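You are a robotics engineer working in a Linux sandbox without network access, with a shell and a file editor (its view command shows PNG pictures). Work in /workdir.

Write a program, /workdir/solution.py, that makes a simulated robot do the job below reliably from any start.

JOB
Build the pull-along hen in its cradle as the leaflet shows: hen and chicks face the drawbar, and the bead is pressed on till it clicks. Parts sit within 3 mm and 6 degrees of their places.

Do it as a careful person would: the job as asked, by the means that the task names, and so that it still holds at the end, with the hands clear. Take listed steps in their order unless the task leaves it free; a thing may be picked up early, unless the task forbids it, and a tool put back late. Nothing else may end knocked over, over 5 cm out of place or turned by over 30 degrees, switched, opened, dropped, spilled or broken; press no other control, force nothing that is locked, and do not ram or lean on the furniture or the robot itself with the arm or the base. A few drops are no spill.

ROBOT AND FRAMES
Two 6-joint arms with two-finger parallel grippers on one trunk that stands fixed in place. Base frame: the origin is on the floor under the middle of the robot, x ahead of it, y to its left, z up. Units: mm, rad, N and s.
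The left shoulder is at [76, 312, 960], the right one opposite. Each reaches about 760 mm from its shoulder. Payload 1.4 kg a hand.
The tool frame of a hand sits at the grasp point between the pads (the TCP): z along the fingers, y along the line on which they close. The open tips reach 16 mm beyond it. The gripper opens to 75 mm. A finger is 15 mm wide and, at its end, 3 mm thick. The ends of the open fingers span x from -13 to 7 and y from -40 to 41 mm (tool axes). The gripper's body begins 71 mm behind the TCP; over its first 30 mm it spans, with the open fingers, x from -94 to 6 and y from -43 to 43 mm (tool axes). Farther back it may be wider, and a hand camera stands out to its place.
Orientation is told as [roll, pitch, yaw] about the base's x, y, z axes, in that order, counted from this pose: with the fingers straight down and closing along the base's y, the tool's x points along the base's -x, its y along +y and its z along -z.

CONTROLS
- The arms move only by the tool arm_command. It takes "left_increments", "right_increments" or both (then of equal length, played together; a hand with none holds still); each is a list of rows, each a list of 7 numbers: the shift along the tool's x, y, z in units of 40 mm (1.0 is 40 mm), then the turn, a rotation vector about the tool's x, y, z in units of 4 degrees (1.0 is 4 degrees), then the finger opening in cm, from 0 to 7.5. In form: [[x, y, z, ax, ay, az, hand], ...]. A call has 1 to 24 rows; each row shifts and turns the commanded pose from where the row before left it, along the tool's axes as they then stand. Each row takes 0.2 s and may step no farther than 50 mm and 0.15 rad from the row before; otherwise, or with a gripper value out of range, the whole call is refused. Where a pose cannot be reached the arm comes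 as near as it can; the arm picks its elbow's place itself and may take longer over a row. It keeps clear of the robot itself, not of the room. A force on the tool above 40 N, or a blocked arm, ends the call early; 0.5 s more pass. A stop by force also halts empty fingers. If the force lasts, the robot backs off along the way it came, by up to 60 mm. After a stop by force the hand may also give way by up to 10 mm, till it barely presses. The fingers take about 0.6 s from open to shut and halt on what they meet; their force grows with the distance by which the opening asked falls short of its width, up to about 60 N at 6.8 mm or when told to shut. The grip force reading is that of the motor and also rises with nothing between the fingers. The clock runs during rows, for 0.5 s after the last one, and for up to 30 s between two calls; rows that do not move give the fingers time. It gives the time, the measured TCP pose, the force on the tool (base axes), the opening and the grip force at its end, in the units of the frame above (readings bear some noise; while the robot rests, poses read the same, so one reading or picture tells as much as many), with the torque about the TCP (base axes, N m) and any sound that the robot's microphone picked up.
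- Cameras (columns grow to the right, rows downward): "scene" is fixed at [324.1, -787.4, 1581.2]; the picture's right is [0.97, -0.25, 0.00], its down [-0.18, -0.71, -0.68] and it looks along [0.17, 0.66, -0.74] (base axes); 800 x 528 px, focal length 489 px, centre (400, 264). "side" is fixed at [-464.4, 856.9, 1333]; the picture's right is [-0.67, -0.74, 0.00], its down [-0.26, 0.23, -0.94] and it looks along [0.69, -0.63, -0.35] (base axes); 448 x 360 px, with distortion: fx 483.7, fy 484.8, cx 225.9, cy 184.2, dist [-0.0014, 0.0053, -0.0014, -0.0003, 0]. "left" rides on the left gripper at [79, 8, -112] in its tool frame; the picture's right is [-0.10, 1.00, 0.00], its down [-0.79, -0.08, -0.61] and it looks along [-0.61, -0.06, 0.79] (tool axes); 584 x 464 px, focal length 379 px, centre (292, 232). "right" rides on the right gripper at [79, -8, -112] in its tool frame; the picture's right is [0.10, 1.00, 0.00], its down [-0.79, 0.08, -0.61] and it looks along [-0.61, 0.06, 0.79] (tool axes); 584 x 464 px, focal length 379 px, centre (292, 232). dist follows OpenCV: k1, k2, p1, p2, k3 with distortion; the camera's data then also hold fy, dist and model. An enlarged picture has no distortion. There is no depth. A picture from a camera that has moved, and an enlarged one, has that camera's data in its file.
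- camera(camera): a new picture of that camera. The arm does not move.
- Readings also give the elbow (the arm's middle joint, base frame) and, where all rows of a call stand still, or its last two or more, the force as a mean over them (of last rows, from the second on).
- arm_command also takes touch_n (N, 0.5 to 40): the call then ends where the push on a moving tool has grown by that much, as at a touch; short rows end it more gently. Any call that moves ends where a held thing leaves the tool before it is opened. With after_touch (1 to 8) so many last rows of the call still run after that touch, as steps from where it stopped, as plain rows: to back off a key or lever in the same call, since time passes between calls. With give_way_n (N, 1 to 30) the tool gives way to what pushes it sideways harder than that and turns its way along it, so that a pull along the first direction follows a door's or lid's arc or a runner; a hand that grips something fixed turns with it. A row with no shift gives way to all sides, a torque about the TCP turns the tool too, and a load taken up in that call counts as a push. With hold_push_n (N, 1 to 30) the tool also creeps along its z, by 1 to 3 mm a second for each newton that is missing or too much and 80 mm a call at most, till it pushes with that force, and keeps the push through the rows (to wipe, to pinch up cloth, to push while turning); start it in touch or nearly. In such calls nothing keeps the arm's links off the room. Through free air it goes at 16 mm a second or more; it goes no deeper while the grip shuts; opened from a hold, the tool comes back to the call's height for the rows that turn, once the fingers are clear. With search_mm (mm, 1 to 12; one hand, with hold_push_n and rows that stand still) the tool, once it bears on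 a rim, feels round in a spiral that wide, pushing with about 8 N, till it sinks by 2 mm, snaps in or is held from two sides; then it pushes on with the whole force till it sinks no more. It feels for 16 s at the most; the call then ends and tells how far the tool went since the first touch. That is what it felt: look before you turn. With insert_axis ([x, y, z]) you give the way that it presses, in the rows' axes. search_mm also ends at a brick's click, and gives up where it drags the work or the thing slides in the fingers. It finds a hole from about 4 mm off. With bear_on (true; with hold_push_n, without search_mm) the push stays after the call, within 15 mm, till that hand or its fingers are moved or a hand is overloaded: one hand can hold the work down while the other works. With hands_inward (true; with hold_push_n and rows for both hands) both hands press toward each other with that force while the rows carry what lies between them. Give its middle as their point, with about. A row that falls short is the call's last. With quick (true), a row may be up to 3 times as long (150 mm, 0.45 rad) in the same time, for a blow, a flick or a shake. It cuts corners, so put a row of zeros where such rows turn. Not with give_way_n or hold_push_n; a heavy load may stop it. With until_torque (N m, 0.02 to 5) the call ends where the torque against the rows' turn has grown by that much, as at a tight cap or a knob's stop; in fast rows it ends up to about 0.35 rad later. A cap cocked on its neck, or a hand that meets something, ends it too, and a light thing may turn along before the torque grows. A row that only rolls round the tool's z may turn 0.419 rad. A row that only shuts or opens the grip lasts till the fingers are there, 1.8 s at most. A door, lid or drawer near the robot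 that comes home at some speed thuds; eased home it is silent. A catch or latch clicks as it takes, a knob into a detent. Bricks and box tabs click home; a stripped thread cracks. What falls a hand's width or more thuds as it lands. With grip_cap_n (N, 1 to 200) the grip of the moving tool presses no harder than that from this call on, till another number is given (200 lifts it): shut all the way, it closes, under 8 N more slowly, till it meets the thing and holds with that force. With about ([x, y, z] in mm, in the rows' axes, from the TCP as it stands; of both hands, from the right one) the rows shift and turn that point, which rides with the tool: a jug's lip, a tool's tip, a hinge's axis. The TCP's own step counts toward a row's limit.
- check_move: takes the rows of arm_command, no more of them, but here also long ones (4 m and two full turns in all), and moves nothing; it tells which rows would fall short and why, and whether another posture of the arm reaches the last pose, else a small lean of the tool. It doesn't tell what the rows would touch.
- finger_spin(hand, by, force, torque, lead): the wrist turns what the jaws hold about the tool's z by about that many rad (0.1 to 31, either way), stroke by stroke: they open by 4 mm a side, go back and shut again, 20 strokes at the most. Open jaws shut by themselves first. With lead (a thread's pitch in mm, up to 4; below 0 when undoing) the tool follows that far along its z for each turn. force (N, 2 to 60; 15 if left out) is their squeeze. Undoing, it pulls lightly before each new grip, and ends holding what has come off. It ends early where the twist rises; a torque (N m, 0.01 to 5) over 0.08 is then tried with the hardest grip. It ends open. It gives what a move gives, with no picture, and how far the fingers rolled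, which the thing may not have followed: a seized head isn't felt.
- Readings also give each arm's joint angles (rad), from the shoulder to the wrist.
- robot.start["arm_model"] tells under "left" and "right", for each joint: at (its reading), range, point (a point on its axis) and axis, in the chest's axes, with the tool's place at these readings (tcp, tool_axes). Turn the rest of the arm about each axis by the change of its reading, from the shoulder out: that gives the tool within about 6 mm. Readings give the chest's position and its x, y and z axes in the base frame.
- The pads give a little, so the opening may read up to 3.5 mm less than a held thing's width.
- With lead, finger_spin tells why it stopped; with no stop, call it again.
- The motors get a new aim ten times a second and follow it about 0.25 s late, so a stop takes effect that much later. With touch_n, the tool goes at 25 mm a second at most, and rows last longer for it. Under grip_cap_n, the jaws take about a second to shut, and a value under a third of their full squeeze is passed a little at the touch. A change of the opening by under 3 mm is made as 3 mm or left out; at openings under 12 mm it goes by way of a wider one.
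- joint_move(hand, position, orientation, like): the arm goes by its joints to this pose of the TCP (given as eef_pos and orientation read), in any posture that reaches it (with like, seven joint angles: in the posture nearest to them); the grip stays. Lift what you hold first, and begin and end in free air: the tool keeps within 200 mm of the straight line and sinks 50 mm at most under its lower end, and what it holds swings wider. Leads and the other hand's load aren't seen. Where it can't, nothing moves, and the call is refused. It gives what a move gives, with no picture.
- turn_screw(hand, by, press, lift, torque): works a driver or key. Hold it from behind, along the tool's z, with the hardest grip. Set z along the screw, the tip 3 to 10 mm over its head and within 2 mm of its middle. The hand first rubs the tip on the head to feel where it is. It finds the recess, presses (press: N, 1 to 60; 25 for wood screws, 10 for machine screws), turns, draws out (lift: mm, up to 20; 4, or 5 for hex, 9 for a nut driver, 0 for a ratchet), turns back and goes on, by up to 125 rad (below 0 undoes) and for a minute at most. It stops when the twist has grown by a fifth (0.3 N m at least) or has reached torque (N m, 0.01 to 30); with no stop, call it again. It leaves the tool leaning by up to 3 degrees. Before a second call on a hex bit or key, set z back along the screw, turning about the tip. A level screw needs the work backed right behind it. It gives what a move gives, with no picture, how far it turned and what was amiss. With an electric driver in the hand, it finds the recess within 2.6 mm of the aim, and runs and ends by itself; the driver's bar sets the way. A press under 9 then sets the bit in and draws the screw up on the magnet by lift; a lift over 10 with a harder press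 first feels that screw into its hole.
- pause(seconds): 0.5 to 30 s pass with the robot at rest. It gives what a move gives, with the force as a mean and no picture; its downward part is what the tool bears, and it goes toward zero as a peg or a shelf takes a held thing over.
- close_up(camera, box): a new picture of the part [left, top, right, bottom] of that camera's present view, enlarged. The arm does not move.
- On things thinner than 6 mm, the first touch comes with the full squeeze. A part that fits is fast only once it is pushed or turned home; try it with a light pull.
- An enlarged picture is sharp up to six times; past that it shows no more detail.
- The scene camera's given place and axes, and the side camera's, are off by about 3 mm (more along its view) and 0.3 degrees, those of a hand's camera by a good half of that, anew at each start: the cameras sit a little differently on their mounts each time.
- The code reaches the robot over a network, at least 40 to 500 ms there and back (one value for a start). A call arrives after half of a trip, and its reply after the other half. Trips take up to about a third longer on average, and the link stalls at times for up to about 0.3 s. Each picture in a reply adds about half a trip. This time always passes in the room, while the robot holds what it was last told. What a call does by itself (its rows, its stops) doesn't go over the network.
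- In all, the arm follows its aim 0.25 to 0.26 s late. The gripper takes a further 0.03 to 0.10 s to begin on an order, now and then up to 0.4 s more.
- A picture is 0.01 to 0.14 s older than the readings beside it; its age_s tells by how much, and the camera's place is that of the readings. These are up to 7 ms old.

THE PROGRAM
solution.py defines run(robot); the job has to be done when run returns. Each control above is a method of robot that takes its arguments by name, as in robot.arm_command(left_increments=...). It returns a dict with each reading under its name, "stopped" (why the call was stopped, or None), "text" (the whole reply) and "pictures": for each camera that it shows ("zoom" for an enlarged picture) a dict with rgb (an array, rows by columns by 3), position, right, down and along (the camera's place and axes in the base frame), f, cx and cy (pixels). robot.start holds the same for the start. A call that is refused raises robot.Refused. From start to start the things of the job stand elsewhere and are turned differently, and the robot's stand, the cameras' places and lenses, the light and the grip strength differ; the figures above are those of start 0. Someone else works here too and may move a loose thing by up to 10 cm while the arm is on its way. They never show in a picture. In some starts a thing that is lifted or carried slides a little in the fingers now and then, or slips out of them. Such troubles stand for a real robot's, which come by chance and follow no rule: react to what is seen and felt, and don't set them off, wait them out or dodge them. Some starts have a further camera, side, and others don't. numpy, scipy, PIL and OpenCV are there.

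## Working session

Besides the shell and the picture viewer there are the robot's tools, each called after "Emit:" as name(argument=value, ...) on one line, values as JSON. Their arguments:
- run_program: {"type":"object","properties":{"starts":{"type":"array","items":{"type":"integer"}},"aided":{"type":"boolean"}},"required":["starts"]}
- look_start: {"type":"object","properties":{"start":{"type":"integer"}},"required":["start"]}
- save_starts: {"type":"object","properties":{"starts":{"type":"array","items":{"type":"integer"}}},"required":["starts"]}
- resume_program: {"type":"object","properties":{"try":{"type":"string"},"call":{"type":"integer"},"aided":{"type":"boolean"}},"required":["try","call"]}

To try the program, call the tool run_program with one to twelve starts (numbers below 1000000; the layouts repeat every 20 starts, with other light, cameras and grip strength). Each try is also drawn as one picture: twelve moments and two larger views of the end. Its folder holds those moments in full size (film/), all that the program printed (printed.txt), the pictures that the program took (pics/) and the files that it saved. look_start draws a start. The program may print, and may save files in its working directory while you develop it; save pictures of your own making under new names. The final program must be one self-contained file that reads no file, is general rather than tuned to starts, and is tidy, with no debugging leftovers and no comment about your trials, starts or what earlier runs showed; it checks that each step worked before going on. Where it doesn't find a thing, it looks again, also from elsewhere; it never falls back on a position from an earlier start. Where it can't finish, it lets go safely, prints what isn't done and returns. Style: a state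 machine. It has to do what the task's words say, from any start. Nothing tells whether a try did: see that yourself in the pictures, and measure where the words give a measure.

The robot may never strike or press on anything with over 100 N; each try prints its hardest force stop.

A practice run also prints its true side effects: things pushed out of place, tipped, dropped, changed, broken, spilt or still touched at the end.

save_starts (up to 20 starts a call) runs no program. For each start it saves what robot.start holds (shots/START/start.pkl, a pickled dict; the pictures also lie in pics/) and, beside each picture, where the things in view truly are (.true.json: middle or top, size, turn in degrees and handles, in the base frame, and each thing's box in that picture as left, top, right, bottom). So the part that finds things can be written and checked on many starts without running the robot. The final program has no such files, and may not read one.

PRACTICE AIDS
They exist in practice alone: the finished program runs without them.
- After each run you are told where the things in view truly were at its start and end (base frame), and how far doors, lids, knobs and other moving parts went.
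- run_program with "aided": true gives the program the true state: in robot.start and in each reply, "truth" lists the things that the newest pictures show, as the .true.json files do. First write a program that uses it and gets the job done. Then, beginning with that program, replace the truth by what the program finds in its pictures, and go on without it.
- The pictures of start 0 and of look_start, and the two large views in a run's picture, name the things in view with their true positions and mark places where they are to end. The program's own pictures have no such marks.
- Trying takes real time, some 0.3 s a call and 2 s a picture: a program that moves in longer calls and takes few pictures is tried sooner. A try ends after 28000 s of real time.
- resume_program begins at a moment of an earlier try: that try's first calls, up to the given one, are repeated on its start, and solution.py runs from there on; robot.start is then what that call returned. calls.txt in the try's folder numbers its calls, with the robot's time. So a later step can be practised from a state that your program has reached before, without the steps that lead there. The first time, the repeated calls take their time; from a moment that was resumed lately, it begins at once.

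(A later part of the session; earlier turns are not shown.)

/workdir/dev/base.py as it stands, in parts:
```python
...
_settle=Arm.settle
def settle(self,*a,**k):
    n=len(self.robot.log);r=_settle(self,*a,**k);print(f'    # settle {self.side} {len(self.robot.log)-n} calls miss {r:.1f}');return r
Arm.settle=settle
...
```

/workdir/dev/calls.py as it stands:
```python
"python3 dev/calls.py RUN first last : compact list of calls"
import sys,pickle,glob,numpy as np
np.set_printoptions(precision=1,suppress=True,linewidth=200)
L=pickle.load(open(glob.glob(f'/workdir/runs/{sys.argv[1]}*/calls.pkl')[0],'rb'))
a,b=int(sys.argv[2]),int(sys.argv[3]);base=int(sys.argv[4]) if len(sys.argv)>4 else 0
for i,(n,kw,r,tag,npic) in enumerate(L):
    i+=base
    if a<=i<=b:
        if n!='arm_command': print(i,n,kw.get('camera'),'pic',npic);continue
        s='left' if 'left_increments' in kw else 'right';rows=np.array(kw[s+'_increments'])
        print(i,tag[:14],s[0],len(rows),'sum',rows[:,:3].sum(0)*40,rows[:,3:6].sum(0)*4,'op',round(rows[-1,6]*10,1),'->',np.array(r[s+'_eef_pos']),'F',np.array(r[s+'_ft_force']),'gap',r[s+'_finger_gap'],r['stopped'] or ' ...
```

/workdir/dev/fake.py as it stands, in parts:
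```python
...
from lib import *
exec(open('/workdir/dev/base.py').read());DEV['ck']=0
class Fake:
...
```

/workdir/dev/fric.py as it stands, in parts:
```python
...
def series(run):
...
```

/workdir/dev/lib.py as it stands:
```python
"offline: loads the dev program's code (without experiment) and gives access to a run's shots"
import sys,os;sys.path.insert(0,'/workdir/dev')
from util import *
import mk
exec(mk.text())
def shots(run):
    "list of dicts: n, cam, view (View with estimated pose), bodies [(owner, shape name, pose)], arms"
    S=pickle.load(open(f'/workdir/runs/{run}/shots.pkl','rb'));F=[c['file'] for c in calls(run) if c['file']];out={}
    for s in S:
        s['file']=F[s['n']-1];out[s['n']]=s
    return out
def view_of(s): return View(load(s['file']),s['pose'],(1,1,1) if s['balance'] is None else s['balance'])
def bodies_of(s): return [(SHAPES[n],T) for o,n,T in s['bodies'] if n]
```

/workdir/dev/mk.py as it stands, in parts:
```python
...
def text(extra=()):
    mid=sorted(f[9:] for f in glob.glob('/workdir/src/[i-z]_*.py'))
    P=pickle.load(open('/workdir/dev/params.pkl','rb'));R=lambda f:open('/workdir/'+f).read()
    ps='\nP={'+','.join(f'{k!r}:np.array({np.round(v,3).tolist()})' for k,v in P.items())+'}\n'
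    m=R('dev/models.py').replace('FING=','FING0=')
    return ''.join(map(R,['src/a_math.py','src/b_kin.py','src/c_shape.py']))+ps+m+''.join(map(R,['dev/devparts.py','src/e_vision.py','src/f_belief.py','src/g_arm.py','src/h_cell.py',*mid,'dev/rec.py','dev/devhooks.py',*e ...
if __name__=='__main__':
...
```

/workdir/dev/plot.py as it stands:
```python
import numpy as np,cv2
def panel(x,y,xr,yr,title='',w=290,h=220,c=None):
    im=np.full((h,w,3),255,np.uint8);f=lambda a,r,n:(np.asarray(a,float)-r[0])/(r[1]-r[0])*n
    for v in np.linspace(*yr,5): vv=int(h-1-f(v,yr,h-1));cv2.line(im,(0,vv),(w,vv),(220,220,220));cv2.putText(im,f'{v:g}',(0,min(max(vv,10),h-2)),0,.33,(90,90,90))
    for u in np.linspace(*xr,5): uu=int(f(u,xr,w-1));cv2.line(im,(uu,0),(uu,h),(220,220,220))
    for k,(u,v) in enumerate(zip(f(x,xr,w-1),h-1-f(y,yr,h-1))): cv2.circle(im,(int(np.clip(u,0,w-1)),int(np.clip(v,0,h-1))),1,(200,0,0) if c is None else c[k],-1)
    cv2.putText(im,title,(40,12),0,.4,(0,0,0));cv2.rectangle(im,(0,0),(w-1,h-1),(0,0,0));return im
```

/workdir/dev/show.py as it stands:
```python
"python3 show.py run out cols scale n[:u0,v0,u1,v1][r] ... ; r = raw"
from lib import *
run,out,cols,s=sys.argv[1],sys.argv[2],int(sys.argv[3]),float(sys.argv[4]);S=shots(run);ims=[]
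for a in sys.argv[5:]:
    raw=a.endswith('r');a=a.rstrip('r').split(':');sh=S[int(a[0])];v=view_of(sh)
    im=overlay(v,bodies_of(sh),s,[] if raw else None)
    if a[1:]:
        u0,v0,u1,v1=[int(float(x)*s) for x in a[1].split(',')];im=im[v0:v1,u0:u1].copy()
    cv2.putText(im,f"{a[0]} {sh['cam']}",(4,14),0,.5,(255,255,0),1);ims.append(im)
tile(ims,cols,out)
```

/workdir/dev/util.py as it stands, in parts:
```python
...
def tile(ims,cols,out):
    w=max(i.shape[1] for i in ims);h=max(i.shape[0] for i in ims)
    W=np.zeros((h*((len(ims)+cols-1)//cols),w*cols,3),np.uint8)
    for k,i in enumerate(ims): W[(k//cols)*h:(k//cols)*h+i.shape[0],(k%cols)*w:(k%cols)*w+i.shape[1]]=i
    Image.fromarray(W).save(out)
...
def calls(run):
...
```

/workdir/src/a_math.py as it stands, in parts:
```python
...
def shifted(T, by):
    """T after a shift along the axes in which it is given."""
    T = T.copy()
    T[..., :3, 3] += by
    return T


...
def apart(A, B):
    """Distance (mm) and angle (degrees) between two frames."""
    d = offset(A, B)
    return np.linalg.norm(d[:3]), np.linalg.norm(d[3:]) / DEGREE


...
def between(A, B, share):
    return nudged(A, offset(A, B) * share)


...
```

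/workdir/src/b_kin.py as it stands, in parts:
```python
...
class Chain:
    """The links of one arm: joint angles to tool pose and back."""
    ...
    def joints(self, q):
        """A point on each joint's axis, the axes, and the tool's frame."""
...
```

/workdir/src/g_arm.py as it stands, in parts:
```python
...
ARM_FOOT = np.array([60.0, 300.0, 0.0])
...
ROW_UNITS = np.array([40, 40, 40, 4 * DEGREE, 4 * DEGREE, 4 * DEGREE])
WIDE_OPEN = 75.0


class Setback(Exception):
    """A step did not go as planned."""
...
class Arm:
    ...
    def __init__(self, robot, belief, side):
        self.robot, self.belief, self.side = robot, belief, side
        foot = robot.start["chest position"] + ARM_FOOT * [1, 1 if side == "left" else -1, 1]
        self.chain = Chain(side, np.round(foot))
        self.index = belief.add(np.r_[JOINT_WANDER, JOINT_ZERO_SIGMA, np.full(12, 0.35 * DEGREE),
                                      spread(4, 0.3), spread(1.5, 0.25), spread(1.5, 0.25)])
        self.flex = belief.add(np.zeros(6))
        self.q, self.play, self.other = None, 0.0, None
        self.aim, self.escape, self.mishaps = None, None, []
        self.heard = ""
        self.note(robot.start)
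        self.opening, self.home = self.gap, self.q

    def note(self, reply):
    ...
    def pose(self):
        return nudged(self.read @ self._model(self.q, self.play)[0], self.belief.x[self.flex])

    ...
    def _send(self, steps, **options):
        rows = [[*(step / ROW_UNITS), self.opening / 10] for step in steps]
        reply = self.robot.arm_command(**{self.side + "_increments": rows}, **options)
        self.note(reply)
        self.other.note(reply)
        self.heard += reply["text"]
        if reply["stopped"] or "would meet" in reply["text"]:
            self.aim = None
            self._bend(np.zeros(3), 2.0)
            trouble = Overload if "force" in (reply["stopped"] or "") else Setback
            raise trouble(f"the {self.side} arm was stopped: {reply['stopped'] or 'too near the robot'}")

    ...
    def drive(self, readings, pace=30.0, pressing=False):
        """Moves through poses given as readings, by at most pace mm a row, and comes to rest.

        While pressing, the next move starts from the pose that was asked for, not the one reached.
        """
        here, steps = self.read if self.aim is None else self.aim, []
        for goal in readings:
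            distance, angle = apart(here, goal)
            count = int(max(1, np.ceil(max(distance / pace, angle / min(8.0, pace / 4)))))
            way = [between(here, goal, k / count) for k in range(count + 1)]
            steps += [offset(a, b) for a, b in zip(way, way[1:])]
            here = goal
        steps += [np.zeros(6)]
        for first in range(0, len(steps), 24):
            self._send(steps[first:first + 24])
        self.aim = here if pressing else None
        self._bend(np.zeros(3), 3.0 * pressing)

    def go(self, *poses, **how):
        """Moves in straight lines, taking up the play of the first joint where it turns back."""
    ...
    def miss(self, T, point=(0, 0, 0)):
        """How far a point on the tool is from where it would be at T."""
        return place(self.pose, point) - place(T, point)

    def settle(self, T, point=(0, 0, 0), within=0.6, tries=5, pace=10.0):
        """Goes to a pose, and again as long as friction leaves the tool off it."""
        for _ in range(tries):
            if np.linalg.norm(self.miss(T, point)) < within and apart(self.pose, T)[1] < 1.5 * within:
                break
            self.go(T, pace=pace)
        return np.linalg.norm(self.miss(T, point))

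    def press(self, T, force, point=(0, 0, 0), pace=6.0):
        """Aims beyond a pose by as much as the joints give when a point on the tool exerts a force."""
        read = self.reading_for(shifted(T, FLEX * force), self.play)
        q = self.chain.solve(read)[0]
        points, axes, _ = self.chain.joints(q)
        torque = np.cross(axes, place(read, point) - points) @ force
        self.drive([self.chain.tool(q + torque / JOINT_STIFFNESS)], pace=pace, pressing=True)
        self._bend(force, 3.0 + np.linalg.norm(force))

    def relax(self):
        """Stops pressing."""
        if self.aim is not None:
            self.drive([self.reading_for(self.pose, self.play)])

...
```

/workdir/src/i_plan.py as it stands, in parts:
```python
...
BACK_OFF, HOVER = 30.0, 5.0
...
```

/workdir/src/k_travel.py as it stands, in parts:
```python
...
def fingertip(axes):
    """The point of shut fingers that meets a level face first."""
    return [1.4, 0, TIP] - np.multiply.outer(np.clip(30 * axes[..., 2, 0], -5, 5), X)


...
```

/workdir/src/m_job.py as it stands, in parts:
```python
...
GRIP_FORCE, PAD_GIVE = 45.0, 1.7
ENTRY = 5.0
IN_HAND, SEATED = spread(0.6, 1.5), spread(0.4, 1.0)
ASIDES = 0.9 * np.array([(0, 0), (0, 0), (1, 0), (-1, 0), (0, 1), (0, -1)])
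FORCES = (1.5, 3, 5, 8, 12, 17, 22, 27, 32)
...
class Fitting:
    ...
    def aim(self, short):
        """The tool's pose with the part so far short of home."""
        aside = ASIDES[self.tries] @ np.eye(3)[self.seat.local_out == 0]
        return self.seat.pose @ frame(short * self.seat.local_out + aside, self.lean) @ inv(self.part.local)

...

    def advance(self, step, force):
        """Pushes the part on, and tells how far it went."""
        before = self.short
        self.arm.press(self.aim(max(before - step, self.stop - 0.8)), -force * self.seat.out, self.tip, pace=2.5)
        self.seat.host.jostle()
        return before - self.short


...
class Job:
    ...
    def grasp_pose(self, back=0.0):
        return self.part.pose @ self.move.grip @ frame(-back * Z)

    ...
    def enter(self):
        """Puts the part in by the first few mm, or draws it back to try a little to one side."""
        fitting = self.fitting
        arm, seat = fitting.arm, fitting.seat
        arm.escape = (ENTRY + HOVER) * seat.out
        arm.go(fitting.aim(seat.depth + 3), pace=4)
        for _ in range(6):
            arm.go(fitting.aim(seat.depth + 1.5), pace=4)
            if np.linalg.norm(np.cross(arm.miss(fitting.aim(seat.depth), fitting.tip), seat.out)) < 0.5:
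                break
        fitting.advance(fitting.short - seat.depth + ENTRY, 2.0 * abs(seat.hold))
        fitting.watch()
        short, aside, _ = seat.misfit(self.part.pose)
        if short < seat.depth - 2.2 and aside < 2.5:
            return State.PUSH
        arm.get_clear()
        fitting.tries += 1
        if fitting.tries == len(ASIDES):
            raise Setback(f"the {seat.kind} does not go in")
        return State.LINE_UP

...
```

View /tmp/a.png

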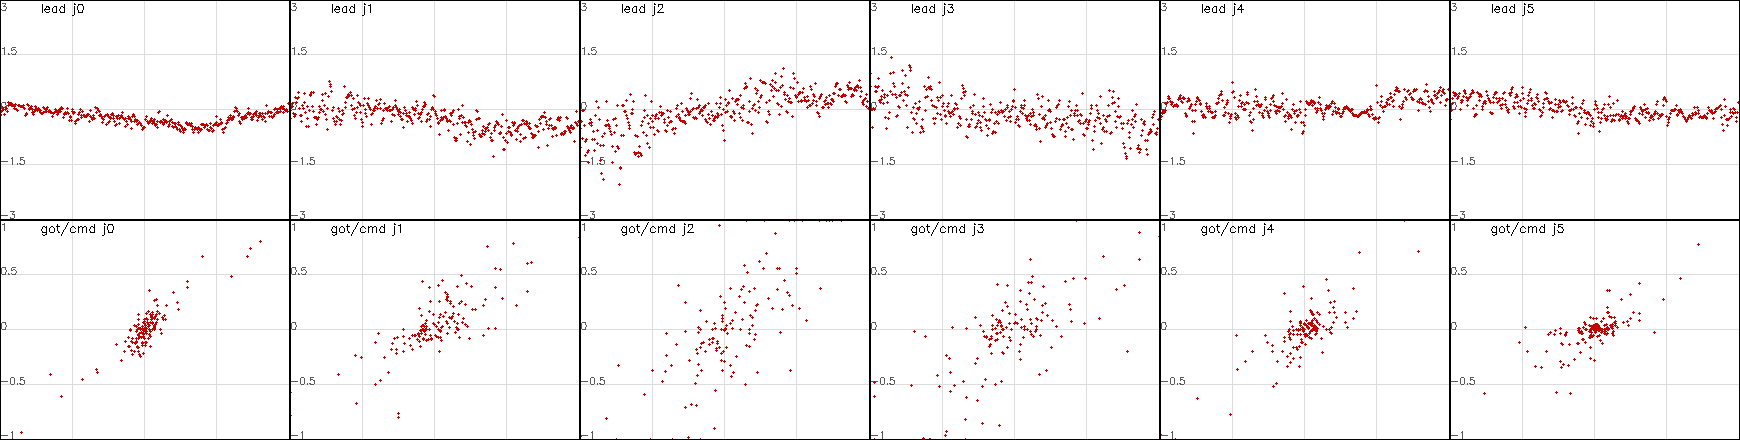

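```bash
cd /workdir/dev && cat > fric3.py <<'E'
from fric import *
from plot import panel
from scipy.ndimage import uniform_filter1d as uf
np.set_printoptions(precision=2,suppress=True,linewidth=200)
S=series('022_start3')['left'][1:];C=calls('022_start3')
ch=Chain('left',np.round(C[0]['r']['chest position']+ARM_FOOT))
lead=np.degrees([s['qc'][-1]-s['q'] for s in S]);n=np.arange(len(S))
def play(j,b):
    l=0;o=[]
    for s in S:
        for d in np.degrees(np.diff(s['qc'][:,j])): l=np.clip(l+d,-b,b)
        o.append(l)
    return np.array(o)
hp=lambda x:x-uf(x,21,axis=0)
res=np.zeros_like(lead);ims=[]
for j in range(6):
    best=min(((hp(lead[:,j]-play(j,b)).std(),b) for b in np.arange(0,1,.02)))
    res[:,j]=hp(lead[:,j]-play(j,best[1]));print(j,'raw',hp(lead[:,j]).std().round(2),'best',np.round(best,2),'autocorr',np.corrcoef(res[1:,j],res[:-1,j])[0,1].round(2))
print(np.corrcoef(res.T))
J=[]
for s in S:
    pts,ax,T=ch.joints(s['q']);J.append(np.r_[np.cross(ax,T[:3,3]-pts).T,ax.T*57.3])
J=np.array(J)
for name,r in(('raw',hp(lead)),('res',res)):
    c=np.einsum('nij,nj->ni',J,np.radians(r))
    for k in range(4): print(name,k,c[k*97+5:k*97+92].std(0))
F=np.array([C[s['i']]['r']['left_ft_force']+C[s['i']]['r']['left_moment'] for s in S]);F[:,3:]*=1000
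tau=-np.einsum('nij,ni->nj',J*np.array([1,1,1,1/57.3,1/57.3,1/57.3])[:,None],F)/1000
for j in range(6): m=np.abs(tau[:,j]).max();ims.append(panel(hp(lead[:,j]),tau[:,j],(-1,1),(-m,m),f'tau/lead j{j}'))
got=np.degrees(np.diff([s['q'] for s in S],axis=0))
for j in range(6): m=np.abs(tau[:,j]).max();ims.append(panel(got[:,j],tau[1:,j],(-1,1),(-m,m),f'tau/got j{j}'))
tile(ims,6,'/tmp/a.png')
E
python3 fric3.py
```

```text
0 raw 0.09 best [0.09 0.04] autocorr 0.3
1 raw 0.23 best [0.16 0.22] autocorr 0.34
2 raw 0.34 best [0.32 0.14] autocorr 0.25
3 raw 0.35 best [0.28 0.28] autocorr 0.35
4 raw 0.19 best [0.12 0.24] autocorr 0.31
5 raw 0.18 best [0.1  0.22] autocorr 0.3
[[ 1.    0.04 -0.06  0.05  0.52  0.22]
 [ 0.04  1.   -0.76  0.47  0.02 -0.1 ]
 [-0.06 -0.76  1.   -0.78 -0.01  0.1 ]
 [ 0.05  0.47 -0.78  1.    0.07 -0.01]
 [ 0.52  0.02 -0.01  0.07  1.    0.22]
 [ 0.22 -0.1   0.1  -0.01  0.22  1.  ]]
raw 0 [0.87 0.61 1.27 0.18 0.25 0.18]
raw 1 [0.81 0.65 0.89 0.13 0.16 0.21]
raw 2 [0.68 0.56 1.   0.1  0.22 0.17]
raw 3 [0.61 0.65 1.12 0.15 0.15 0.13]
res 0 [0.88 0.58 1.07 0.1  0.18 0.11]
res 1 [0.72 0.71 0.79 0.12 0.16 0.11]
res 2 [0.68 0.61 0.78 0.09 0.18 0.11]
res 3 [0.61 0.73 0.89 0.11 0.15 0.12]
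```

View /tmp/a.png

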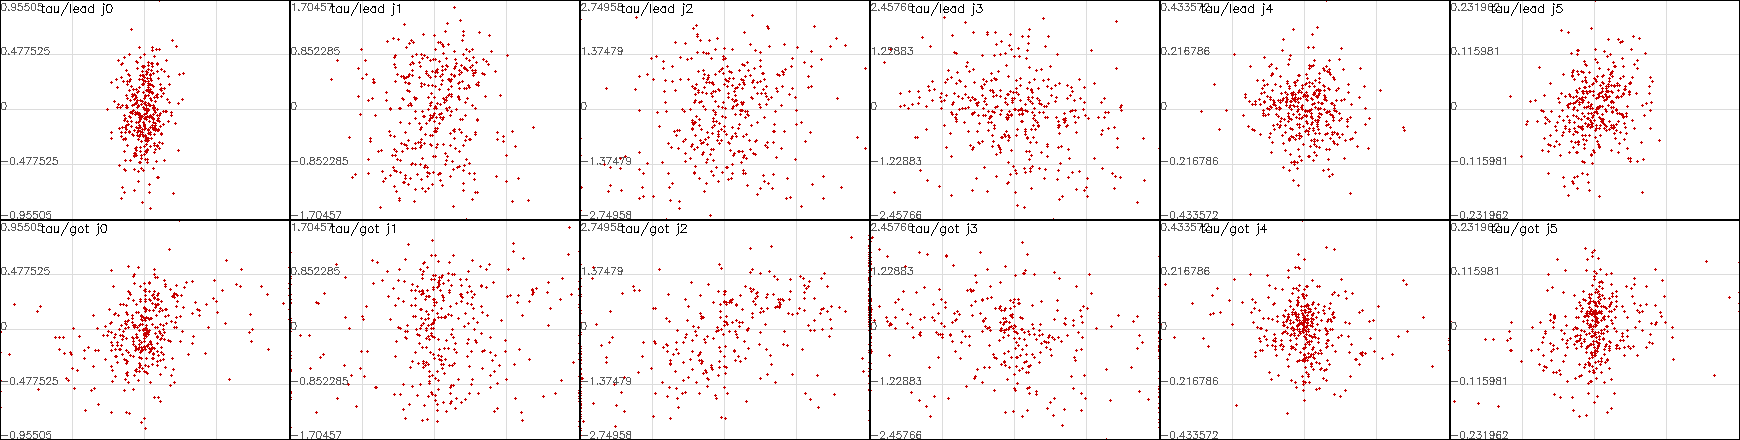

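```bash
cd /workdir/dev && cat >> fric3.py <<'E'
c=np.einsum('nij,nj->ni',J,np.radians(hp(lead)))[:,:3];cr=np.einsum('nij,nj->ni',J,np.radians(res))[:,:3]
rows=np.array([len(s['rows'])-1 for s in S]);size=np.array([np.linalg.norm(np.array(s['rows'])[:,:3],axis=1).sum()*40 for s in S])
for name,m in(('1row<.7',(rows==1)&(size<.7)),('1row<1.5',(rows==1)&(size>.7)&(size<1.5)),('1row>1.5',(rows==1)&(size>1.5)),('2-3',(rows>1)&(rows<4)),('4-6',(rows>3)&(rows<7)),('7',rows==7)):
    m=m.copy();m[0]=False;k=np.where(m)[0]
    print(name,len(k),'std',c[k].std(0),'diff',(c[k]-c[k-1]).std(0),'corr',[np.corrcoef(c[k,i],c[k-1,i])[0,1].round(2) for i in range(3)])
for g in(.2,.3,.4,.5,.6,.8,1):
    L=np.einsum('nij,nj->ni',J,np.radians(lead))[:,:3];b=L[0];e=[]
    for x in L[1:]: e.append(x-b);b=b+g*(x-b)
    print(g,np.std(e,0))
E
python3 fric3.py | tail -13
```

```text
1row<.7 42 std [0.63 0.58 0.86] diff [0.71 0.57 1.08] corr [np.float64(0.43), np.float64(0.53), np.float64(0.4)]
1row<1.5 55 std [0.77 0.65 0.99] diff [0.74 0.56 0.91] corr [np.float64(0.53), np.float64(0.61), np.float64(0.65)]
1row>1.5 52 std [0.93 0.73 1.27] diff [1.12 0.74 1.2 ] corr [np.float64(0.1), np.float64(0.38), np.float64(0.47)]
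2-3 81 std [0.76 0.71 1.29] diff [0.97 0.93 1.62] corr [np.float64(0.15), np.float64(0.2), np.float64(0.08)]
4-6 75 std [0.72 0.63 1.1 ] diff [0.9  0.85 1.5 ] corr [np.float64(0.22), np.float64(0.12), np.float64(0.16)]
7 80 std [0.64 0.52 0.78] diff [0.88 0.64 1.2 ] corr [np.float64(0.23), np.float64(0.28), np.float64(-0.07)]
0.2 [0.78 0.72 1.15]
0.3 [0.78 0.71 1.15]
0.4 [0.78 0.7  1.16]
0.5 [0.79 0.7  1.17]
0.6 [0.81 0.71 1.19]
0.8 [0.85 0.73 1.23]
1 [0.91 0.77 1.31]
```

```bash
cd /workdir && grep -n "\.aim\b\|settle(" src/*.py | grep -v "^src/g_arm" | cut -c1-170; cat src/k_travel.py
```

```text
src/k_travel.py:202:    arm.settle(shifted(pose, 8 * Z), fingertip(pose), within=1.5, tries=3)
src/m_job.py:65:        self.arm.press(self.aim(max(before - step, self.stop - 0.8)), -force * self.seat.out, self.tip, pace=2.5)
src/m_job.py:207:        arm.settle(self.grasp_pose(BACK_OFF - 8), within=1.5, tries=2)
src/m_job.py:212:        if arm.settle(self.grasp_pose(), tries=4) > 3:
src/m_job.py:242:        self.attempt = arm, fitting.aim(fitting.stop)
src/m_job.py:243:        travel(cell, arm, fitting.aim(fitting.hover), short=20)
src/m_job.py:250:        travel(cell, arm, fitting.aim(fitting.hover))
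src/m_job.py:258:            aim = fitting.aim(fitting.hover)
src/m_job.py:259:            arm.settle(aim, fitting.tip, within=1.0, tries=3)
src/m_job.py:263:            if strides(aim, fitting.aim(fitting.hover)) < 2.5:
src/m_job.py:266:            hold_down(self.cell, arm.other, seat.hold, [arm.pose, fitting.aim(fitting.stop)])
src/m_job.py:275:        arm.go(fitting.aim(seat.depth + 3), pace=4)
src/m_job.py:277:            arm.go(fitting.aim(seat.depth + 1.5), pace=4)
src/m_job.py:278:            if np.linalg.norm(np.cross(arm.miss(fitting.aim(seat.depth), fitting.tip), seat.out)) < 0.5:
src/m_job.py:357:        arm.settle(shifted(pose, 3 * Z), tip)
src/m_job.py:393:        arm.settle(self.grasp_pose(), tries=3)
src/m_job.py:430:        for arm in sorted(cell.arms.values(), key=lambda arm: arm.aim is not None):


# ---------------------------------------------------------------- travelling

TRAVEL_ROOM, AMPLE_ROOM = 14.0, 30.0
JOINT_LEVERS = np.array([480.0, 480.0, 350.0, 230.0, 180.0, 100.0])


class Space:
    """The room that an arm, with its load, has among the things and beside the other arm."""

    def __init__(self, cell, arm):
        self.arm, other = arm, arm.other
        load = cell.riding_on(arm)[1:]
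        self.load = np.concatenate([place(t.local, t.shape.sparse) for t in load] + [np.zeros((0, 3))])
        self.obstacles = cell.obstacles(load, hand_bodies(other.pose, other.gap))
        self.bulk = bulk_balls(other, other.pose)

    def room(self, postures):
        """The tool's pose and the least clearance in each posture."""
        tools = np.array([self.arm.pose_at(q) for q in postures])
        hand = np.concatenate([hand_balls(tools, np.full(len(tools), self.arm.gap)),
                               [np.c_[place(T, self.load), np.ones(len(self.load))] for T in tools]], 1)
        balls = np.concatenate([hand, [limb_balls(self.arm, q) for q in postures]], 1)
        bulky = balls[:, np.r_[np.nonzero(HAND[:, 4] == 0)[0], hand.shape[1]:balls.shape[1]]]
        return tools, np.min([self.obstacles.clearance(balls, AMPLE_ROOM), between_balls(hand, self.bulk),
                              between_balls(bulky, self.bulk) - BULK_ROOM + TRAVEL_ROOM, room_at_trunk(hand)], 0)


def detours(arm, q):
    """Postures that lead away from things."""
    tool = arm.pose_at(q)
    inward = unit((arm.chain.foot - tool[:3, 3]) * [1, 1, 0])
    poses = [shifted(tool @ frame(-back * Z), up * Z + near * inward)
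             for back, up, near in ((0, 40, 0), (0, 80, 0), (0, 140, 0), (45, 0, 0), (90, 0, 0), (40, 50, 0),
                                    (50, 110, 0), (0, 50, 40), (0, 100, 80), (0, 15, 70))]
    postures, room = arm.reach(np.array(poses))
    return [*postures[room > 2], *(q - [0, lift, 0, 0, 0, 0] for lift in (0.15, 0.35))]


def find_way(space, start, goal, thrift=1.0):
    """Postures that lead from one to the other with room to spare, and the room at each."""
    ends, end_room = space.room([start, goal])

    def spare(postures):
        tools, room = space.room(postures)
        needed = np.minimum(TRAVEL_ROOM / thrift, (end_room + 0.12 / thrift * strides(tools[:, None], ends) - 0.6).min(1))
        return room, room >= needed

    random = np.random.default_rng(int(thrift))
    scattered = (start + (goal - start) * random.random((40, 1)) + random.normal(0, 0.25, (40, 6))
                 - [0, 0.3, 0, 0, 0, 0]).clip(JOINT_RANGE[:, 0] + 0.1, JOINT_RANGE[:, 1] - 0.1)
    vias = np.array([*detours(space.arm, start), *detours(space.arm, goal), *scattered])
    nodes = np.vstack([start, goal, vias[spare(vias)[1] & (vias[:, 2] > ELBOW_ZERO + 0.1)]])
    cost, legs = cdist(nodes * JOINT_LEVERS, nodes * JOINT_LEVERS) + 30, {}
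    while True:
        total, before = dijkstra(cost, indices=0, return_predecessors=True)
        if np.isinf(total[1]):
            return find_way(space, start, goal, thrift + 1) if thrift < 2 else None
        route = [1]
        while route[0]:
            route.insert(0, before[route[0]])
        steps = list(zip(route, route[1:]))
        for a, b in (step for step in steps if step not in legs):
            postures = np.linspace(nodes[a], nodes[b], int(cost[a, b] / 16) + 2)[1:]
            room, enough = spare(postures)
            if not enough.all():
                cost[a, b] = cost[b, a] = np.inf
                break
            legs[a, b] = postures, room
        else:
            return [np.concatenate(part) for part in zip(*(legs[step] for step in steps))]


def follow(arm, postures, room, short):
    """Drives along a way, the slower the less room there is, and stops short of its end."""
    tools = np.array([arm.read] + [arm.chain.tool(q) for q in postures])
    rows = np.cumsum(strides(tools[1:], tools[:-1]) / np.clip(1.5 * room, 10, 45)).astype(int)
    far = np.nonzero(strides(tools[1:], tools[-1]) >= short)[0]
    if len(far):
        kept = np.append(np.nonzero(np.diff(rows[:far[-1] + 1]))[0], far[-1])
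        arm.drive(tools[kept + 1], pace=48)


def park(cell, arm):
    way = find_way(Space(cell, arm), arm.q, arm.home)
    if way is None:
        raise Setback(f"the {arm.side} arm has no way back")
    follow(arm, *way, 0)


def travel(cell, arm, goal, short=0.0):
    """Takes an arm to a tool pose. An idle arm that is in the way goes home first."""
    posture, room = arm.solve(goal)
    if room < -1:
        raise Setback(f"the {arm.side} arm cannot reach")
    other = arm.other
    idle = len(cell.riding_on(other)) == 1 and other.escape is None and np.abs(other.q - other.home).max() > 0.1
    crowded = idle and between_balls(arm_balls(arm, goal, arm.gap), arm_balls(other, other.pose, other.gap)) < 50
    way = None if crowded else find_way(Space(cell, arm), arm.q, posture)
    if way is None and idle:
        park(cell, other)
        way = find_way(Space(cell, arm), arm.q, posture)
    if way is None:
        raise Setback(f"the {arm.side} arm has no clear way")
    follow(arm, *way, short)


# ---------------------------------------------------------------- choosing viewpoints

def looking(eye, target):
    return frame(eye, tool_axes(target - eye, -Z + 1e-3 * X))


def in_sight(cell, eye, target, things, unseen):
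    """How well some things near a point show from an eye, 0 to 1."""
    lens = dict(rgb=np.zeros((64, 64, 3)), f=32 * np.linalg.norm(target - eye) / (0.7 * WINDOW), cx=32, cy=32)
    view = View(lens, looking(eye, target))
    owners, bodies = cell.bodies()
    everything = Drawing(view, bodies, [i for i, owner in enumerate(owners) if owner is not unseen])
    merit = 1.0
    for thing in things:
        group = [owners.index(t) for t in cell.riding_on(thing)]
        shown = np.isin(everything.owners[everything.face], group).sum()
        merit *= shown / max(np.count_nonzero(Drawing(view, bodies, group).face), 1)
    return merit


def crossing(rays, across):
    """How far rays are from running along any of some directions, 0 to 1."""
    return np.prod([np.linalg.norm(np.cross(rays, unit(a)), axis=-1) for a in across], 0) * np.ones(len(rays))


def viewpoint(cell, arm, target, things, across, distances=(200, 400)):
    """A tool pose from which an arm's camera sees things near a point well, and how well."""
    random, count = np.random.default_rng(0), 6000
    mount = cell.cameras[arm.side].local
    aside = np.c_[random.uniform(-20, -8, count), random.uniform(-10, 10, count), np.zeros(count)] * DEGREE
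    turns = Rotation.random(count, random_state=0)
    eyes = frames(target - turns.apply(Z) * random.uniform(*distances, (count, 1)),
                  (turns * Rotation.from_rotvec(aside)).as_matrix())
    tools = eyes @ inv(mount)
    effort = strain(arm, tools) + np.linalg.norm((arm.reach(tools)[0] - arm.q) * JOINT_LEVERS, axis=1) / 900
    far = np.linalg.norm(eyes[:, :3, 3] - target, axis=1)
    rays = unit(eyes[:, :3, 3] - target)
    hoped = crossing(rays, across) * np.exp(-effort / 12) * (distances[0] / far) ** 0.4 * (rays[:, 2] > 0.12)
    space, best = Space(cell, arm), (None, 0.0)
    for _ in range(60):
        k = hoped.argmax()
        if hoped[k] <= best[1]:
            break
        if space.room([arm.reach(tools[k])[0]])[1][0] > 25:
            merit = hoped[k] * in_sight(cell, eyes[k, :3, 3], target, things, arm)
            best = max(best, (tools[k], merit), key=lambda pair: pair[1])
            hoped[rays @ rays[k] > np.cos(12 * DEGREE)] = 0
        hoped[k] = 0
    return best


def post_observer(cell, arm, target, things, across=(), distances=(200, 400)):
    """Takes an idle arm to where its camera sees things well, and tells whether there is such a place."""
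    goal, merit = viewpoint(cell, arm, target, things, across, distances)
    if merit > 0.05:
        if arm.opening < WIDE_OPEN:
            arm.spread_to(WIDE_OPEN)
        travel(cell, arm, goal)
    return merit > 0.05


# ---------------------------------------------------------------- pressing with the fingertips

HOLD_OFFSET, HOLD_FORCE = 18.0, 26.0


def fingertip(axes):
    """The point of shut fingers that meets a level face first."""
    return [1.4, 0, TIP] - np.multiply.outer(np.clip(30 * axes[..., 2, 0], -5, 5), X)


def bearing_pose(cell, arm, spots, others):
    """Where shut fingertips can bear down on one of some spots, clear of the other tool's poses."""
    random, count = np.random.default_rng(0), 5000
    angles = random.uniform(-1, 1, (count, 3)) * [180, 55, 10 if len(spots) == 1 else 30]
    axes = Rotation.from_euler("ZYX", angles, degrees=True).as_matrix() @ HAND_DOWN
    tools = frames(random.choice(spots, count) - np.einsum("nij,nj->ni", axes, fingertip(axes)), axes)
    cost = strain(arm, tools, 20 * Z) + 6 * (1 + tools[:, 2, 2])
    other = np.vstack([arm_balls(arm.other, T, arm.other.gap + LEAVING_PLAY) for T in others])
    order = np.argsort(cost)[:min(300, np.isfinite(cost).sum())]
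    if len(order):
        order = order[cell.obstacles().clearance(hand_balls(shifted(tools[order], 8 * Z), 0 * order)) > 4.5]
    room = np.array([between_balls(bulk_balls(arm, T), other) for T in tools[order]])
    if not np.any(room > BULK_ROOM):
        raise Setback(f"the {arm.side} hand has no room to press")
    return tools[order[np.where(room > BULK_ROOM, cost[order] + 100 / np.clip(room, 1, 120), np.inf).argmin()]]


def come_to_bear(cell, arm, pose):
    """Brings shut fingertips to just above a pose."""
    arm.spread_to(0)
    travel(cell, arm, shifted(pose, 28 * Z))
    arm.escape = 30 * Z
    arm.settle(shifted(pose, 8 * Z), fingertip(pose), within=1.5, tries=3)


def hold_down(cell, arm, side, work):
    """Presses on one side of the chassis until the arm is told to get clear."""
    spots = place(cell.chassis.pose, [(side * HOLD_OFFSET, y, 0) for y in range(-165, 135, 3)])
    pose = bearing_pose(cell, arm, spots, work)
    come_to_bear(cell, arm, pose)
    arm.go(pose, pace=3, pressing=True)
    arm.press(pose, -HOLD_FORCE * Z, fingertip(pose))
    cell.chassis.jostle()
```

```bash
cd /workdir && python3 - <<'E'
import re
def sub(f,a,b,n=1):
    s=open(f).read();assert s.count(a)>=1,(f,a);open(f,'w').write(s.replace(a,b))
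g='src/g_arm.py'
sub(g,"WIDE_OPEN = 75.0\n","WIDE_OPEN = 75.0\nCORRECTION = 0.55\n")
sub(g,"""        self.aim, self.escape, self.mishaps = None, None, []
        self.heard = ""
        self.note(robot.start)
        self.opening, self.home = self.gap, self.q
""","""        self.pressing, self.escape, self.mishaps = False, None, []
        self.heard = ""
        self.note(robot.start)
        self.opening, self.home, self.aim = self.gap, self.q, self.read
""")
sub(g,"            self.aim = None\n            self._bend","            self.aim, self.pressing = self.read, False\n            self._bend")
sub(g,"""        While pressing, the next move starts from the pose that was asked for, not the one reached.
        \"\"\"
        here, steps = self.read if self.aim is None else self.aim, []
""","""        The next move makes up for a share of what this one misses, unless the tool is pressing.
        \"\"\"
        here, steps = self.aim, []
""")
sub(g,"        self.aim = here if pressing else None\n","        self.aim, self.pressing = here if pressing else between(here, self.read, CORRECTION), pressing\n")
s=open(g).read();a=s.index("    def settle(");b=s.index("    def press(")
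s=s[:a]+'''    def settle(self, T, within, point=(0, 0, 0), axes=None):
        """Goes to a pose until it lands near enough along some axes, asking less each time."""
        axes = T[:3, :3] if axes is None else axes
        for slack in np.linspace(1, 2.6, 9):
            if np.linalg.norm(self.miss(T, point) @ axes / within) < slack and apart(self.pose, T)[1] < 1.2 * slack:
                return
            self.go(T, pace=5)
        raise Setback(f"the {self.side} hand does not get to its place")

'''+s[b:]
s=s.replace("        if self.aim is not None:\n            self.drive([self.reading_for","        if self.pressing:\n            self.drive([self.reading_for")
open(g,'w').write(s)
sub('src/k_travel.py',"arm.settle(shifted(pose, 8 * Z), fingertip(pose), within=1.5, tries=3)","arm.settle(shifted(pose, 8 * Z), (1.5, 1.5, 3), fingertip(pose), np.eye(3))")
m='src/m_job.py'
sub(m,"arm.settle(self.grasp_pose(BACK_OFF - 8), within=1.5, tries=2)","arm.settle(self.grasp_pose(BACK_OFF - 8), (3, 2, 4))")
sub(m,"""        if arm.settle(self.grasp_pose(), tries=4) > 3:
            raise Setback(f"the hand does not get to the {part.kind}")
""","""        arm.settle(self.grasp_pose(), ON_GRIP)
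""")
sub(m,"arm.settle(aim, fitting.tip, within=1.0, tries=3)","fitting.settle(fitting.hover, 1.5)")
sub(m,"""        for _ in range(6):
            arm.go(fitting.aim(seat.depth + 1.5), pace=4)
            if np.linalg.norm(np.cross(arm.miss(fitting.aim(seat.depth), fitting.tip), seat.out)) < 0.5:
                break
""","""        arm.go(fitting.aim(seat.depth + 1.8), pace=4)
        fitting.settle(seat.depth + 1.8, 0.55)
""")
sub(m,"arm.settle(shifted(pose, 3 * Z), tip)","arm.settle(shifted(pose, 3 * Z), (0.8, 0.8, 2), tip, np.eye(3))")
sub(m,"arm.settle(self.grasp_pose(), tries=3)","arm.settle(self.grasp_pose(), ON_GRIP)")
sub(m,"key=lambda arm: arm.aim is not None","key=lambda arm: arm.pressing")
sub(m,"ENTRY = 5.0\n","ENTRY = 5.0\nON_GRIP = np.array([1.3, 0.7, 1.3])\n")
sub(m,"    def advance(self, step, force):",'''    def settle(self, short, within):
        """Brings the part so far short of home, and within so many mm of its line."""
        self.arm.settle(self.aim(short), within + 2 * np.abs(self.seat.local_out), self.tip, self.seat.pose[:3, :3])

    def advance(self, step, force):''')
sub('dev/base.py',"""n=len(self.robot.log);r=_settle(self,*a,**k);print(f'    # settle {self.side} {len(self.robot.log)-n} calls miss {r:.1f}');return r""","""n=len(self.robot.log);_settle(self,*a,**k);print(f'    # settle {self.side} {len(self.robot.log)-n} calls miss',self.miss(a[0],*a[2:3]))""")
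E
grep -n "aim" src/[h-l]*.py | head; dev/b full
```

```text
src/l_search.py:5:# For each hand: a point for its camera to aim at, from how far, and the hand's pitch and yaw.
```

Emit:
run_program(starts=[3], aided=true)

```text
start 3: the program ran to its end; ended at 203 s after 137 calls; force stops 0; side effects: toy wheel0 is still touched; picture: runs/023_start3/film.png
truly, at the start (base frame, mm): red wheel middle [578.0, 312.0, 773.0], turned -109.0 degrees; walnut linchpin middle [515.0, 360.0, 763.0], turned -109.0 degrees; red wheel middle [547.0, 224.0, 773.0], turned -109.0 degrees; walnut linchpin middle [499.0, 315.0, 763.0], turned -109.0 degrees; red wheel middle [644.0, 290.0, 773.0], turned -109.0 degrees; walnut linchpin middle [484.0, 270.0, 763.0], turned -109.0 degrees; red wheel middle [613.0, 201.0, 773.0], turned -109.0 degrees; walnut linchpin middle [468.0, 224.0, 763.0], turned -109.0 degrees; walnut drawbar middle [371.0, 292.0, 745.0], turned -59.0 degrees; wooden hen middle [683.0, -490.0, 816.0], turned -105.0 degrees; walnut wing middle [539.0, -449.0, 764.0], turned -105.0 degrees; walnut wing middle [520.0, -523.0, 764.0], turned -105.0 degrees; red comb middle [555.0, -385.0, 768.0], turned -105.0 degrees; teal tail feather middle [629.0, -399.0, 786.0], turned -105.0 degrees; orange tail feather middle [611.0, -469.0, 784.0], turned -105.0 degrees; blue tail feather middle [592.0, -541.0, 776.0], turned -105.0 degrees
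truly, at the end (base frame, mm): red wheel middle [451.0, -206.0, 784.0], turned -90.0 degrees; walnut linchpin middle [515.0, 360.0, 763.0], turned -109.0 degrees; red wheel middle [547.0, 224.0, 773.0], turned -109.0 degrees; walnut linchpin middle [499.0, 315.0, 763.0], turned -109.0 degrees; red wheel middle [644.0, 290.0, 773.0], turned -109.0 degrees; walnut linchpin middle [484.0, 270.0, 763.0], turned -109.0 degrees; red wheel middle [592.0, -208.0, 785.0], turned -91.0 degrees; walnut linchpin middle [468.0, 224.0, 763.0], turned -109.0 degrees; walnut drawbar middle [371.0, 292.0, 745.0], turned -59.0 degrees; wooden hen middle [683.0, -490.0, 816.0], turned -105.0 degrees; walnut wing middle [539.0, -449.0, 764.0], turned -105.0 degrees; walnut wing middle [520.0, -523.0, 764.0], turned -105.0 degrees; red comb middle [555.0, -385.0, 768.0], turned -105.0 degrees; teal tail feather middle [629.0, -399.0, 786.0], turned -105.0 degrees; orange tail feather middle [611.0, -469.0, 784.0], turned -105.0 degrees; blue tail feather middle [592.0, -541.0, 776.0], turned -105.0 degrees
```

```bash
cd /workdir && dev/l 023 | cut -c1-200
```

```text
 found [('cradle', [556.5, -98.2, 796.8], np.float64(0.2)), ('tray1', [583.0, 314.5, 739.9], np.float64(-18.7)), ('tray2', [690.4, -487.4, 740.1], np.float64(-14.3)), ('bar', [386.1, 277.3, 740], np.f
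CHECKPOINT 18 rear right wheel
 -> rear right wheel left cost 10.5 grip w 56.0 dir [0.4 -0.1 -0.8]
 in hand [0.5 0 0 0 0.2 0.1] gap 53.4 width 56.0
 -> rear right wheel left cost 11.2 put rear left wheel PERCH [0 0 0 -36. 0 0]
 watch [-41.9 7.7 23.6 -0.6 0.3 0.2] hold [0 0 0 -1.2 0 0.1] ch [0 0.3 0]
 watch [-36.3 -0.8 0.8 -0.8 0.1 0.3] hold [0 0 0 -1.5 0 0.3] ch [0 0.3 0]
 advance F 0 -> [-25.9 -0.7 -0.4 -0.1 0 0.1] read [-5.5 6.1 0.8]
 watch [-24.9 0.1 -0.5 -0.3 -0.1 0.2] hold [0 0 0 -1.7 -0.1 0.2] ch [-0.3 -0.3 0]
 advance F 1.5 -> [-16.7 0.9 0.8 -0.2 -0.6 0.7] read [-8.2 6.3 0.7]
 advance F 1.5 -> [-9.4 1.0 0.4 -0.2 -0.6 0.8] read [-6.1 5.2 0.9]
 advance F 1.5 -> [-1.9 0.3 0.7 0 -0.6 0.9] read [-6.2 5.6 -0.2]
 advance F 1.5 -> [3.4 0.6 0.7 -0.2 -0.6 0.8] read [-7.8 5.4 -0.5]
 watch [3.0 0.1 0.4 -0.2 -0.2 0.7] hold [0 0 0 -1.8 0 0.3] ch [-0.1 0 0]
 judge rear left wheel True [0.8 0.5 -0.2 -0.4 0 0]
CHECKPOINT 59 rear right wheel
 -> rear right wheel right cost 3.3 grip w 56.0 dir [0.5 0 -0.8]
 in hand [-0.7 0 -0.1 -0.7 0.1 0.7] gap 53.6 width 56.0
 -> rear right wheel right cost 1.0 put rear right wheel [0 0 0 0 0 0]
 watch [55.5 1.3 26.3 0.3 -2.5 -0.1] hold [0 0 0 -0.3 0.2 -0.1] ch [0.5 0.9 0]
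 watch [48.5 0.7 0.5 -0.1 0 0] hold [-0.1 0 0 -0.5 0.1 -0.1] ch [0.4 0.8 0]
 advance F 0 -> [40.5 -0.6 0.2 0 -0.3 0] read [6.9 1.4 -1.3]
 watch [40.6 -0.5 -0.4 0 -0.2 0.2] hold [0 0 -0.1 -0.7 0.1 -0.2] ch [0.2 0.6 0]
 advance F 1.5 -> [34.7 0 -0.4 0 0.6 0.1] read [6.4 0.3 0.6]
 advance F 1.5 -> [29.8 0 -0.5 0.1 0.4 0.2] read [6.8 1.3 0]
 advance F 1.5 -> [24.8 0.4 -0.5 0.1 0.5 0.3] read [7.1 -0.2 0.4]
 advance F 1.5 -> [19.2 0.4 -0.3 0.1 0.5 0.3] read [5.8 0.9 -0.6]
 advance F 1.5 -> [12.0 0 0 0.1 0.7 0.3] read [5.8 0.3 -0.4]
 advance F 1.5 -> [6.5 0.2 -0.2 0.2 0.6 0.3] read [6.5 1.2 0.2]
 advance F 1.5 -> [0.2 0.9 0.1 0.1 0.6 0.4] read [6.3 0.7 -0.4]
 watch [0.1 0.5 0 0 1.3 0.9] hold [0 0 -0.1 -0.6 0.2 -0.1] ch [0 0.2 0]
 judge rear right wheel True [0.5 0 -0.2 0.2 0.4 0.1]
CHECKPOINT 100 rear left wheel
 -> rear left wheel left cost 2.4 grip w 56.0 dir [0.8 -0.2 -0.5]
 in hand [0.1 0 0.8 -0.1 0 0] gap 53.4 width 56.0
 -> rear left wheel left cost 1.3 put rear left wheel [0 0 0 -60 0 0]
 watch [-55.2 5.5 19.8 -0.5 0.3 0.3] hold [-0.2 0 0 -0.8 0 0.3] ch [-0.3 0.9 0]
 watch [-48.1 0.8 -0.5 -0.7 0.2 0.5] hold [0 0 0 -1.5 0 0.2] ch [-0.3 0.8 0]
ENTER: the left hand does not get to its place
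Not done: rear left wheel, front right wheel, front left wheel, rear right linchpin, rear left linchpin, front right linchpin, front left linchpin, drawbar, bead, hen, right wing, left wing, blue feat
```

```bash
cd /workdir && python3 dev/calls.py 023 118 137;  grep -n -A12 "== line_up \[rear left" runs/023*/log.txt | cut -c1-170
```

```text
118 approach rear  r 1 sum [0. 0. 0.] [0. 0. 0.] op 75.0 -> [ 261.4 -460.4  995.1] F [-2.4  1.6 -1.8] gap 74.6 
119 approach rear  r 19 sum [-224.2  -51.5  229. ] [ -24.3  -26.4 -102.2] op 75.0 -> [ 457.4 -262.7  831.3] F [-0.6 -0.2 -0.1] gap 74.6 
120 close_up left pic 38
121 close_up right pic 39
122 approach rear  r 18 sum [ 209.6   76.5 -230. ] [ 24.2  26.4 102. ] op 75.0 -> [ 262.6 -457.8  991.7] F [ 2.6 -1.2  0.7] gap 74.6 
123 approach rear  l 3 sum [ 8.9 12.3 15.1] [0.  0.2 0.7] op 0.0 -> [ 455.3 -205.2  789.4] F [-3.2  4.1  2.9] gap 53.4 
124 close_up left pic 40
125 close_up right pic 41
126 enter rear lef l 2 sum [-0.4 -0.5  1.5] [-0.2  0.2  0.7] op 0.0 -> [ 457.3 -204.8  790.4] F [-3.2  2.7  2.6] gap 53.4 
127 enter rear lef l 2 sum [ 0.1 -0.2  1.2] [-0.   0.1  0.2] op 0.0 -> [ 458.4 -205.7  789.2] F [-3.3  2.1  3. ] gap 53.4 
128 enter rear lef l 2 sum [ 2.4 -1.2 -1.3] [0.1 0.1 0.2] op 0.0 -> [ 456.4 -207.5  788.3] F [ 0.3 -0.2  0.6] gap 53.4 
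129 enter rear lef l 2 sum [-0.2 -0.9 -0.4] [ 0.1 -0.1 -0.1] op 0.0 -> [ 456.3 -207.9  788.5] F [-1.5  2.   2.2] gap 53.4 
130 enter rear lef l 2 sum [-0.4 -0.7 -0.5] [ 0.1 -0.1 -0.1] op 0.0 -> [ 456.3 -207.5  788.7] F [ 1.6 -2.6 -1. ] gap 53.4 
131 enter rear lef l 2 sum [-0.2 -0.7 -0.3] [ 0.1 -0.  -0.1] op 0.0 -> [ 455.9 -207.7  788.2] F [-0.4  1.2  1.2] gap 53.4 
132 enter rear lef l 2 sum [-0.5 -0.9 -0.3] [ 0.1 -0.1 -0.1] op 0.0 -> [ 455.9 -207.8  789. ] F [ 2.8 -4.6 -4.6] gap 53.4 
133 enter rear lef l 2 sum [-0.3 -0.4 -0.2] [ 0.1 -0.  -0.1] op 0.0 -> [ 456.2 -207.6  788.7] F [ 1.6 -1.7 -1.8] gap 53.4 
134 enter rear lef l 2 sum [-0.7 -0.5 -0.1] [ 0.  -0.1 -0.2] op 0.0 -> [ 455.7 -206.3  788.7] F [ 1.7 -2.4 -2. ] gap 53.4 
135 enter rear lef l 2 sum [ 0.3 -1.1  0.2] [ 0.1  0.1 -0.1] op 0.0 -> [ 456.1 -206.3  788.9] F [-0.8  0.4 -1.8] gap 53.4 
136 enter rear lef l 2 sum [-0.4 -0.7  0.4] [0.1 0.  0. ] op 0.0 -> [ 456.7 -206.2  789.6] F [ 1.6 -1.3 -3.2] gap 53.4 
137 recover rear l l 3 sum [ 5.9  0.3 -9.3] [0. 0. 0.] op 0.0 -> [ 444.6 -207.7  789.3] F [ 1.2 -0.5 -1.7] gap 53.4 
171:== line_up [rear left wheel] call 123 pic 39 cpu 32
172-    # settle left 0 calls miss [-0.9  -0.19 -1.11]
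173-    #40 left chassis exp 71 cnt 88 sup 1.00 sure 1.00 det 0.89 d [-0.69 -1.64 -0.46  0.04  0.07 -0.28] sd [0.56 0.15 0.17] 
174-    #41 right chassis exp 24 cnt 23 sup 1.00 sure 1.00 det 0.97 d [-0.13  0.04 -0.01  0.03  0.03 -0.05] sd [0.51 0.46 0.43] 
175-    #40 left wheel exp 207 cnt 205 sup 0.98 sure 0.98 det 0.88 d [ 0.05 -0.    0.   -0.76  0.05 -0.05] sd [0.21 0.04 0.05] 
176-    #41 right wheel exp 90 cnt 89 sup 1.00 sure 1.00 det 0.87 d [ 0.31  0.14  0.14 -0.16 -0.11 -0.05] sd [0.41 0.38 0.46] 
177-   watch [-48.11   0.85  -0.58  -0.7    0.21   0.52] hold [-0.09  0.02  0.03 -1.51 -0.07  0.21] ch [-0.35  0.88 -0.  ]
178-== enter [rear left wheel] call 125 pic 41 cpu 32
179-ENTER: the left hand does not get to its place
180-== recover [rear left wheel] call 136 pic 41 cpu 32
181-Not done: rear left wheel, front right wheel, front left wheel, rear right linchpin, rear left linchpin, front right linchpin, front left linchpin, drawbar, bead, hen
```

```bash
cd /workdir && grep -n -A9 "== approach \[rear left" runs/023*/log.txt | cut -c1-170; cd dev; python3 show.py 023_start3 /tmp/a.png 2 1.3 38 39 40 41; grep -n "HOVER\|BACK_OFF =" ../src/[ij]*.py | head -4
```

```text
164:== approach [rear left wheel] call 115 pic 37 cpu 27
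165-    # viewpoint right 0.70
166-    #38 left chassis exp 86 cnt 63 sup 1.00 sure 1.00 det 0.82 d [-0.03  0.62 -0.11  0.05  0.02  0.05] sd [0.83 0.25 0.28] 
167-    #39 right chassis exp 166 cnt 165 sup 1.00 sure 1.00 det 0.91 d [ 0.87 -0.29 -0.08 -0.04 -0.06 -0.32] sd [0.09 0.3  0.11] 
168-    #38 left wheel exp 213 cnt 212 sup 0.99 sure 0.99 det 0.89 d [-0.2   0.04  0.02 -0.85 -0.1   0.23] sd [0.21 0.04 0.05] 
169-    #39 right wheel exp 101 cnt 101 sup 0.97 sure 0.97 det 0.84 d [-0.3  -0.05  0.01 -0.07  0.06  0.13] sd [0.09 0.45 0.21] 
170-   watch [-55.2    5.59  19.89  -0.54   0.37   0.39] hold [-0.23  0.04  0.01 -0.8  -0.07  0.31] ch [-0.31  0.96 -0.01]
171-== line_up [rear left wheel] call 123 pic 39 cpu 32
172-    # settle left 0 calls miss [-0.9  -0.19 -1.11]
173-    #40 left chassis exp 71 cnt 88 sup 1.00 sure 1.00 det 0.89 d [-0.69 -1.64 -0.46  0.04  0.07 -0.28] sd [0.56 0.15 0.17] 
../src/i_plan.py:189:BACK_OFF, HOVER = 30.0, 5.0
../src/j_route.py:45:        return np.multiply.outer(np.maximum(self.depth - short, 0) + HOVER, self.out)
```

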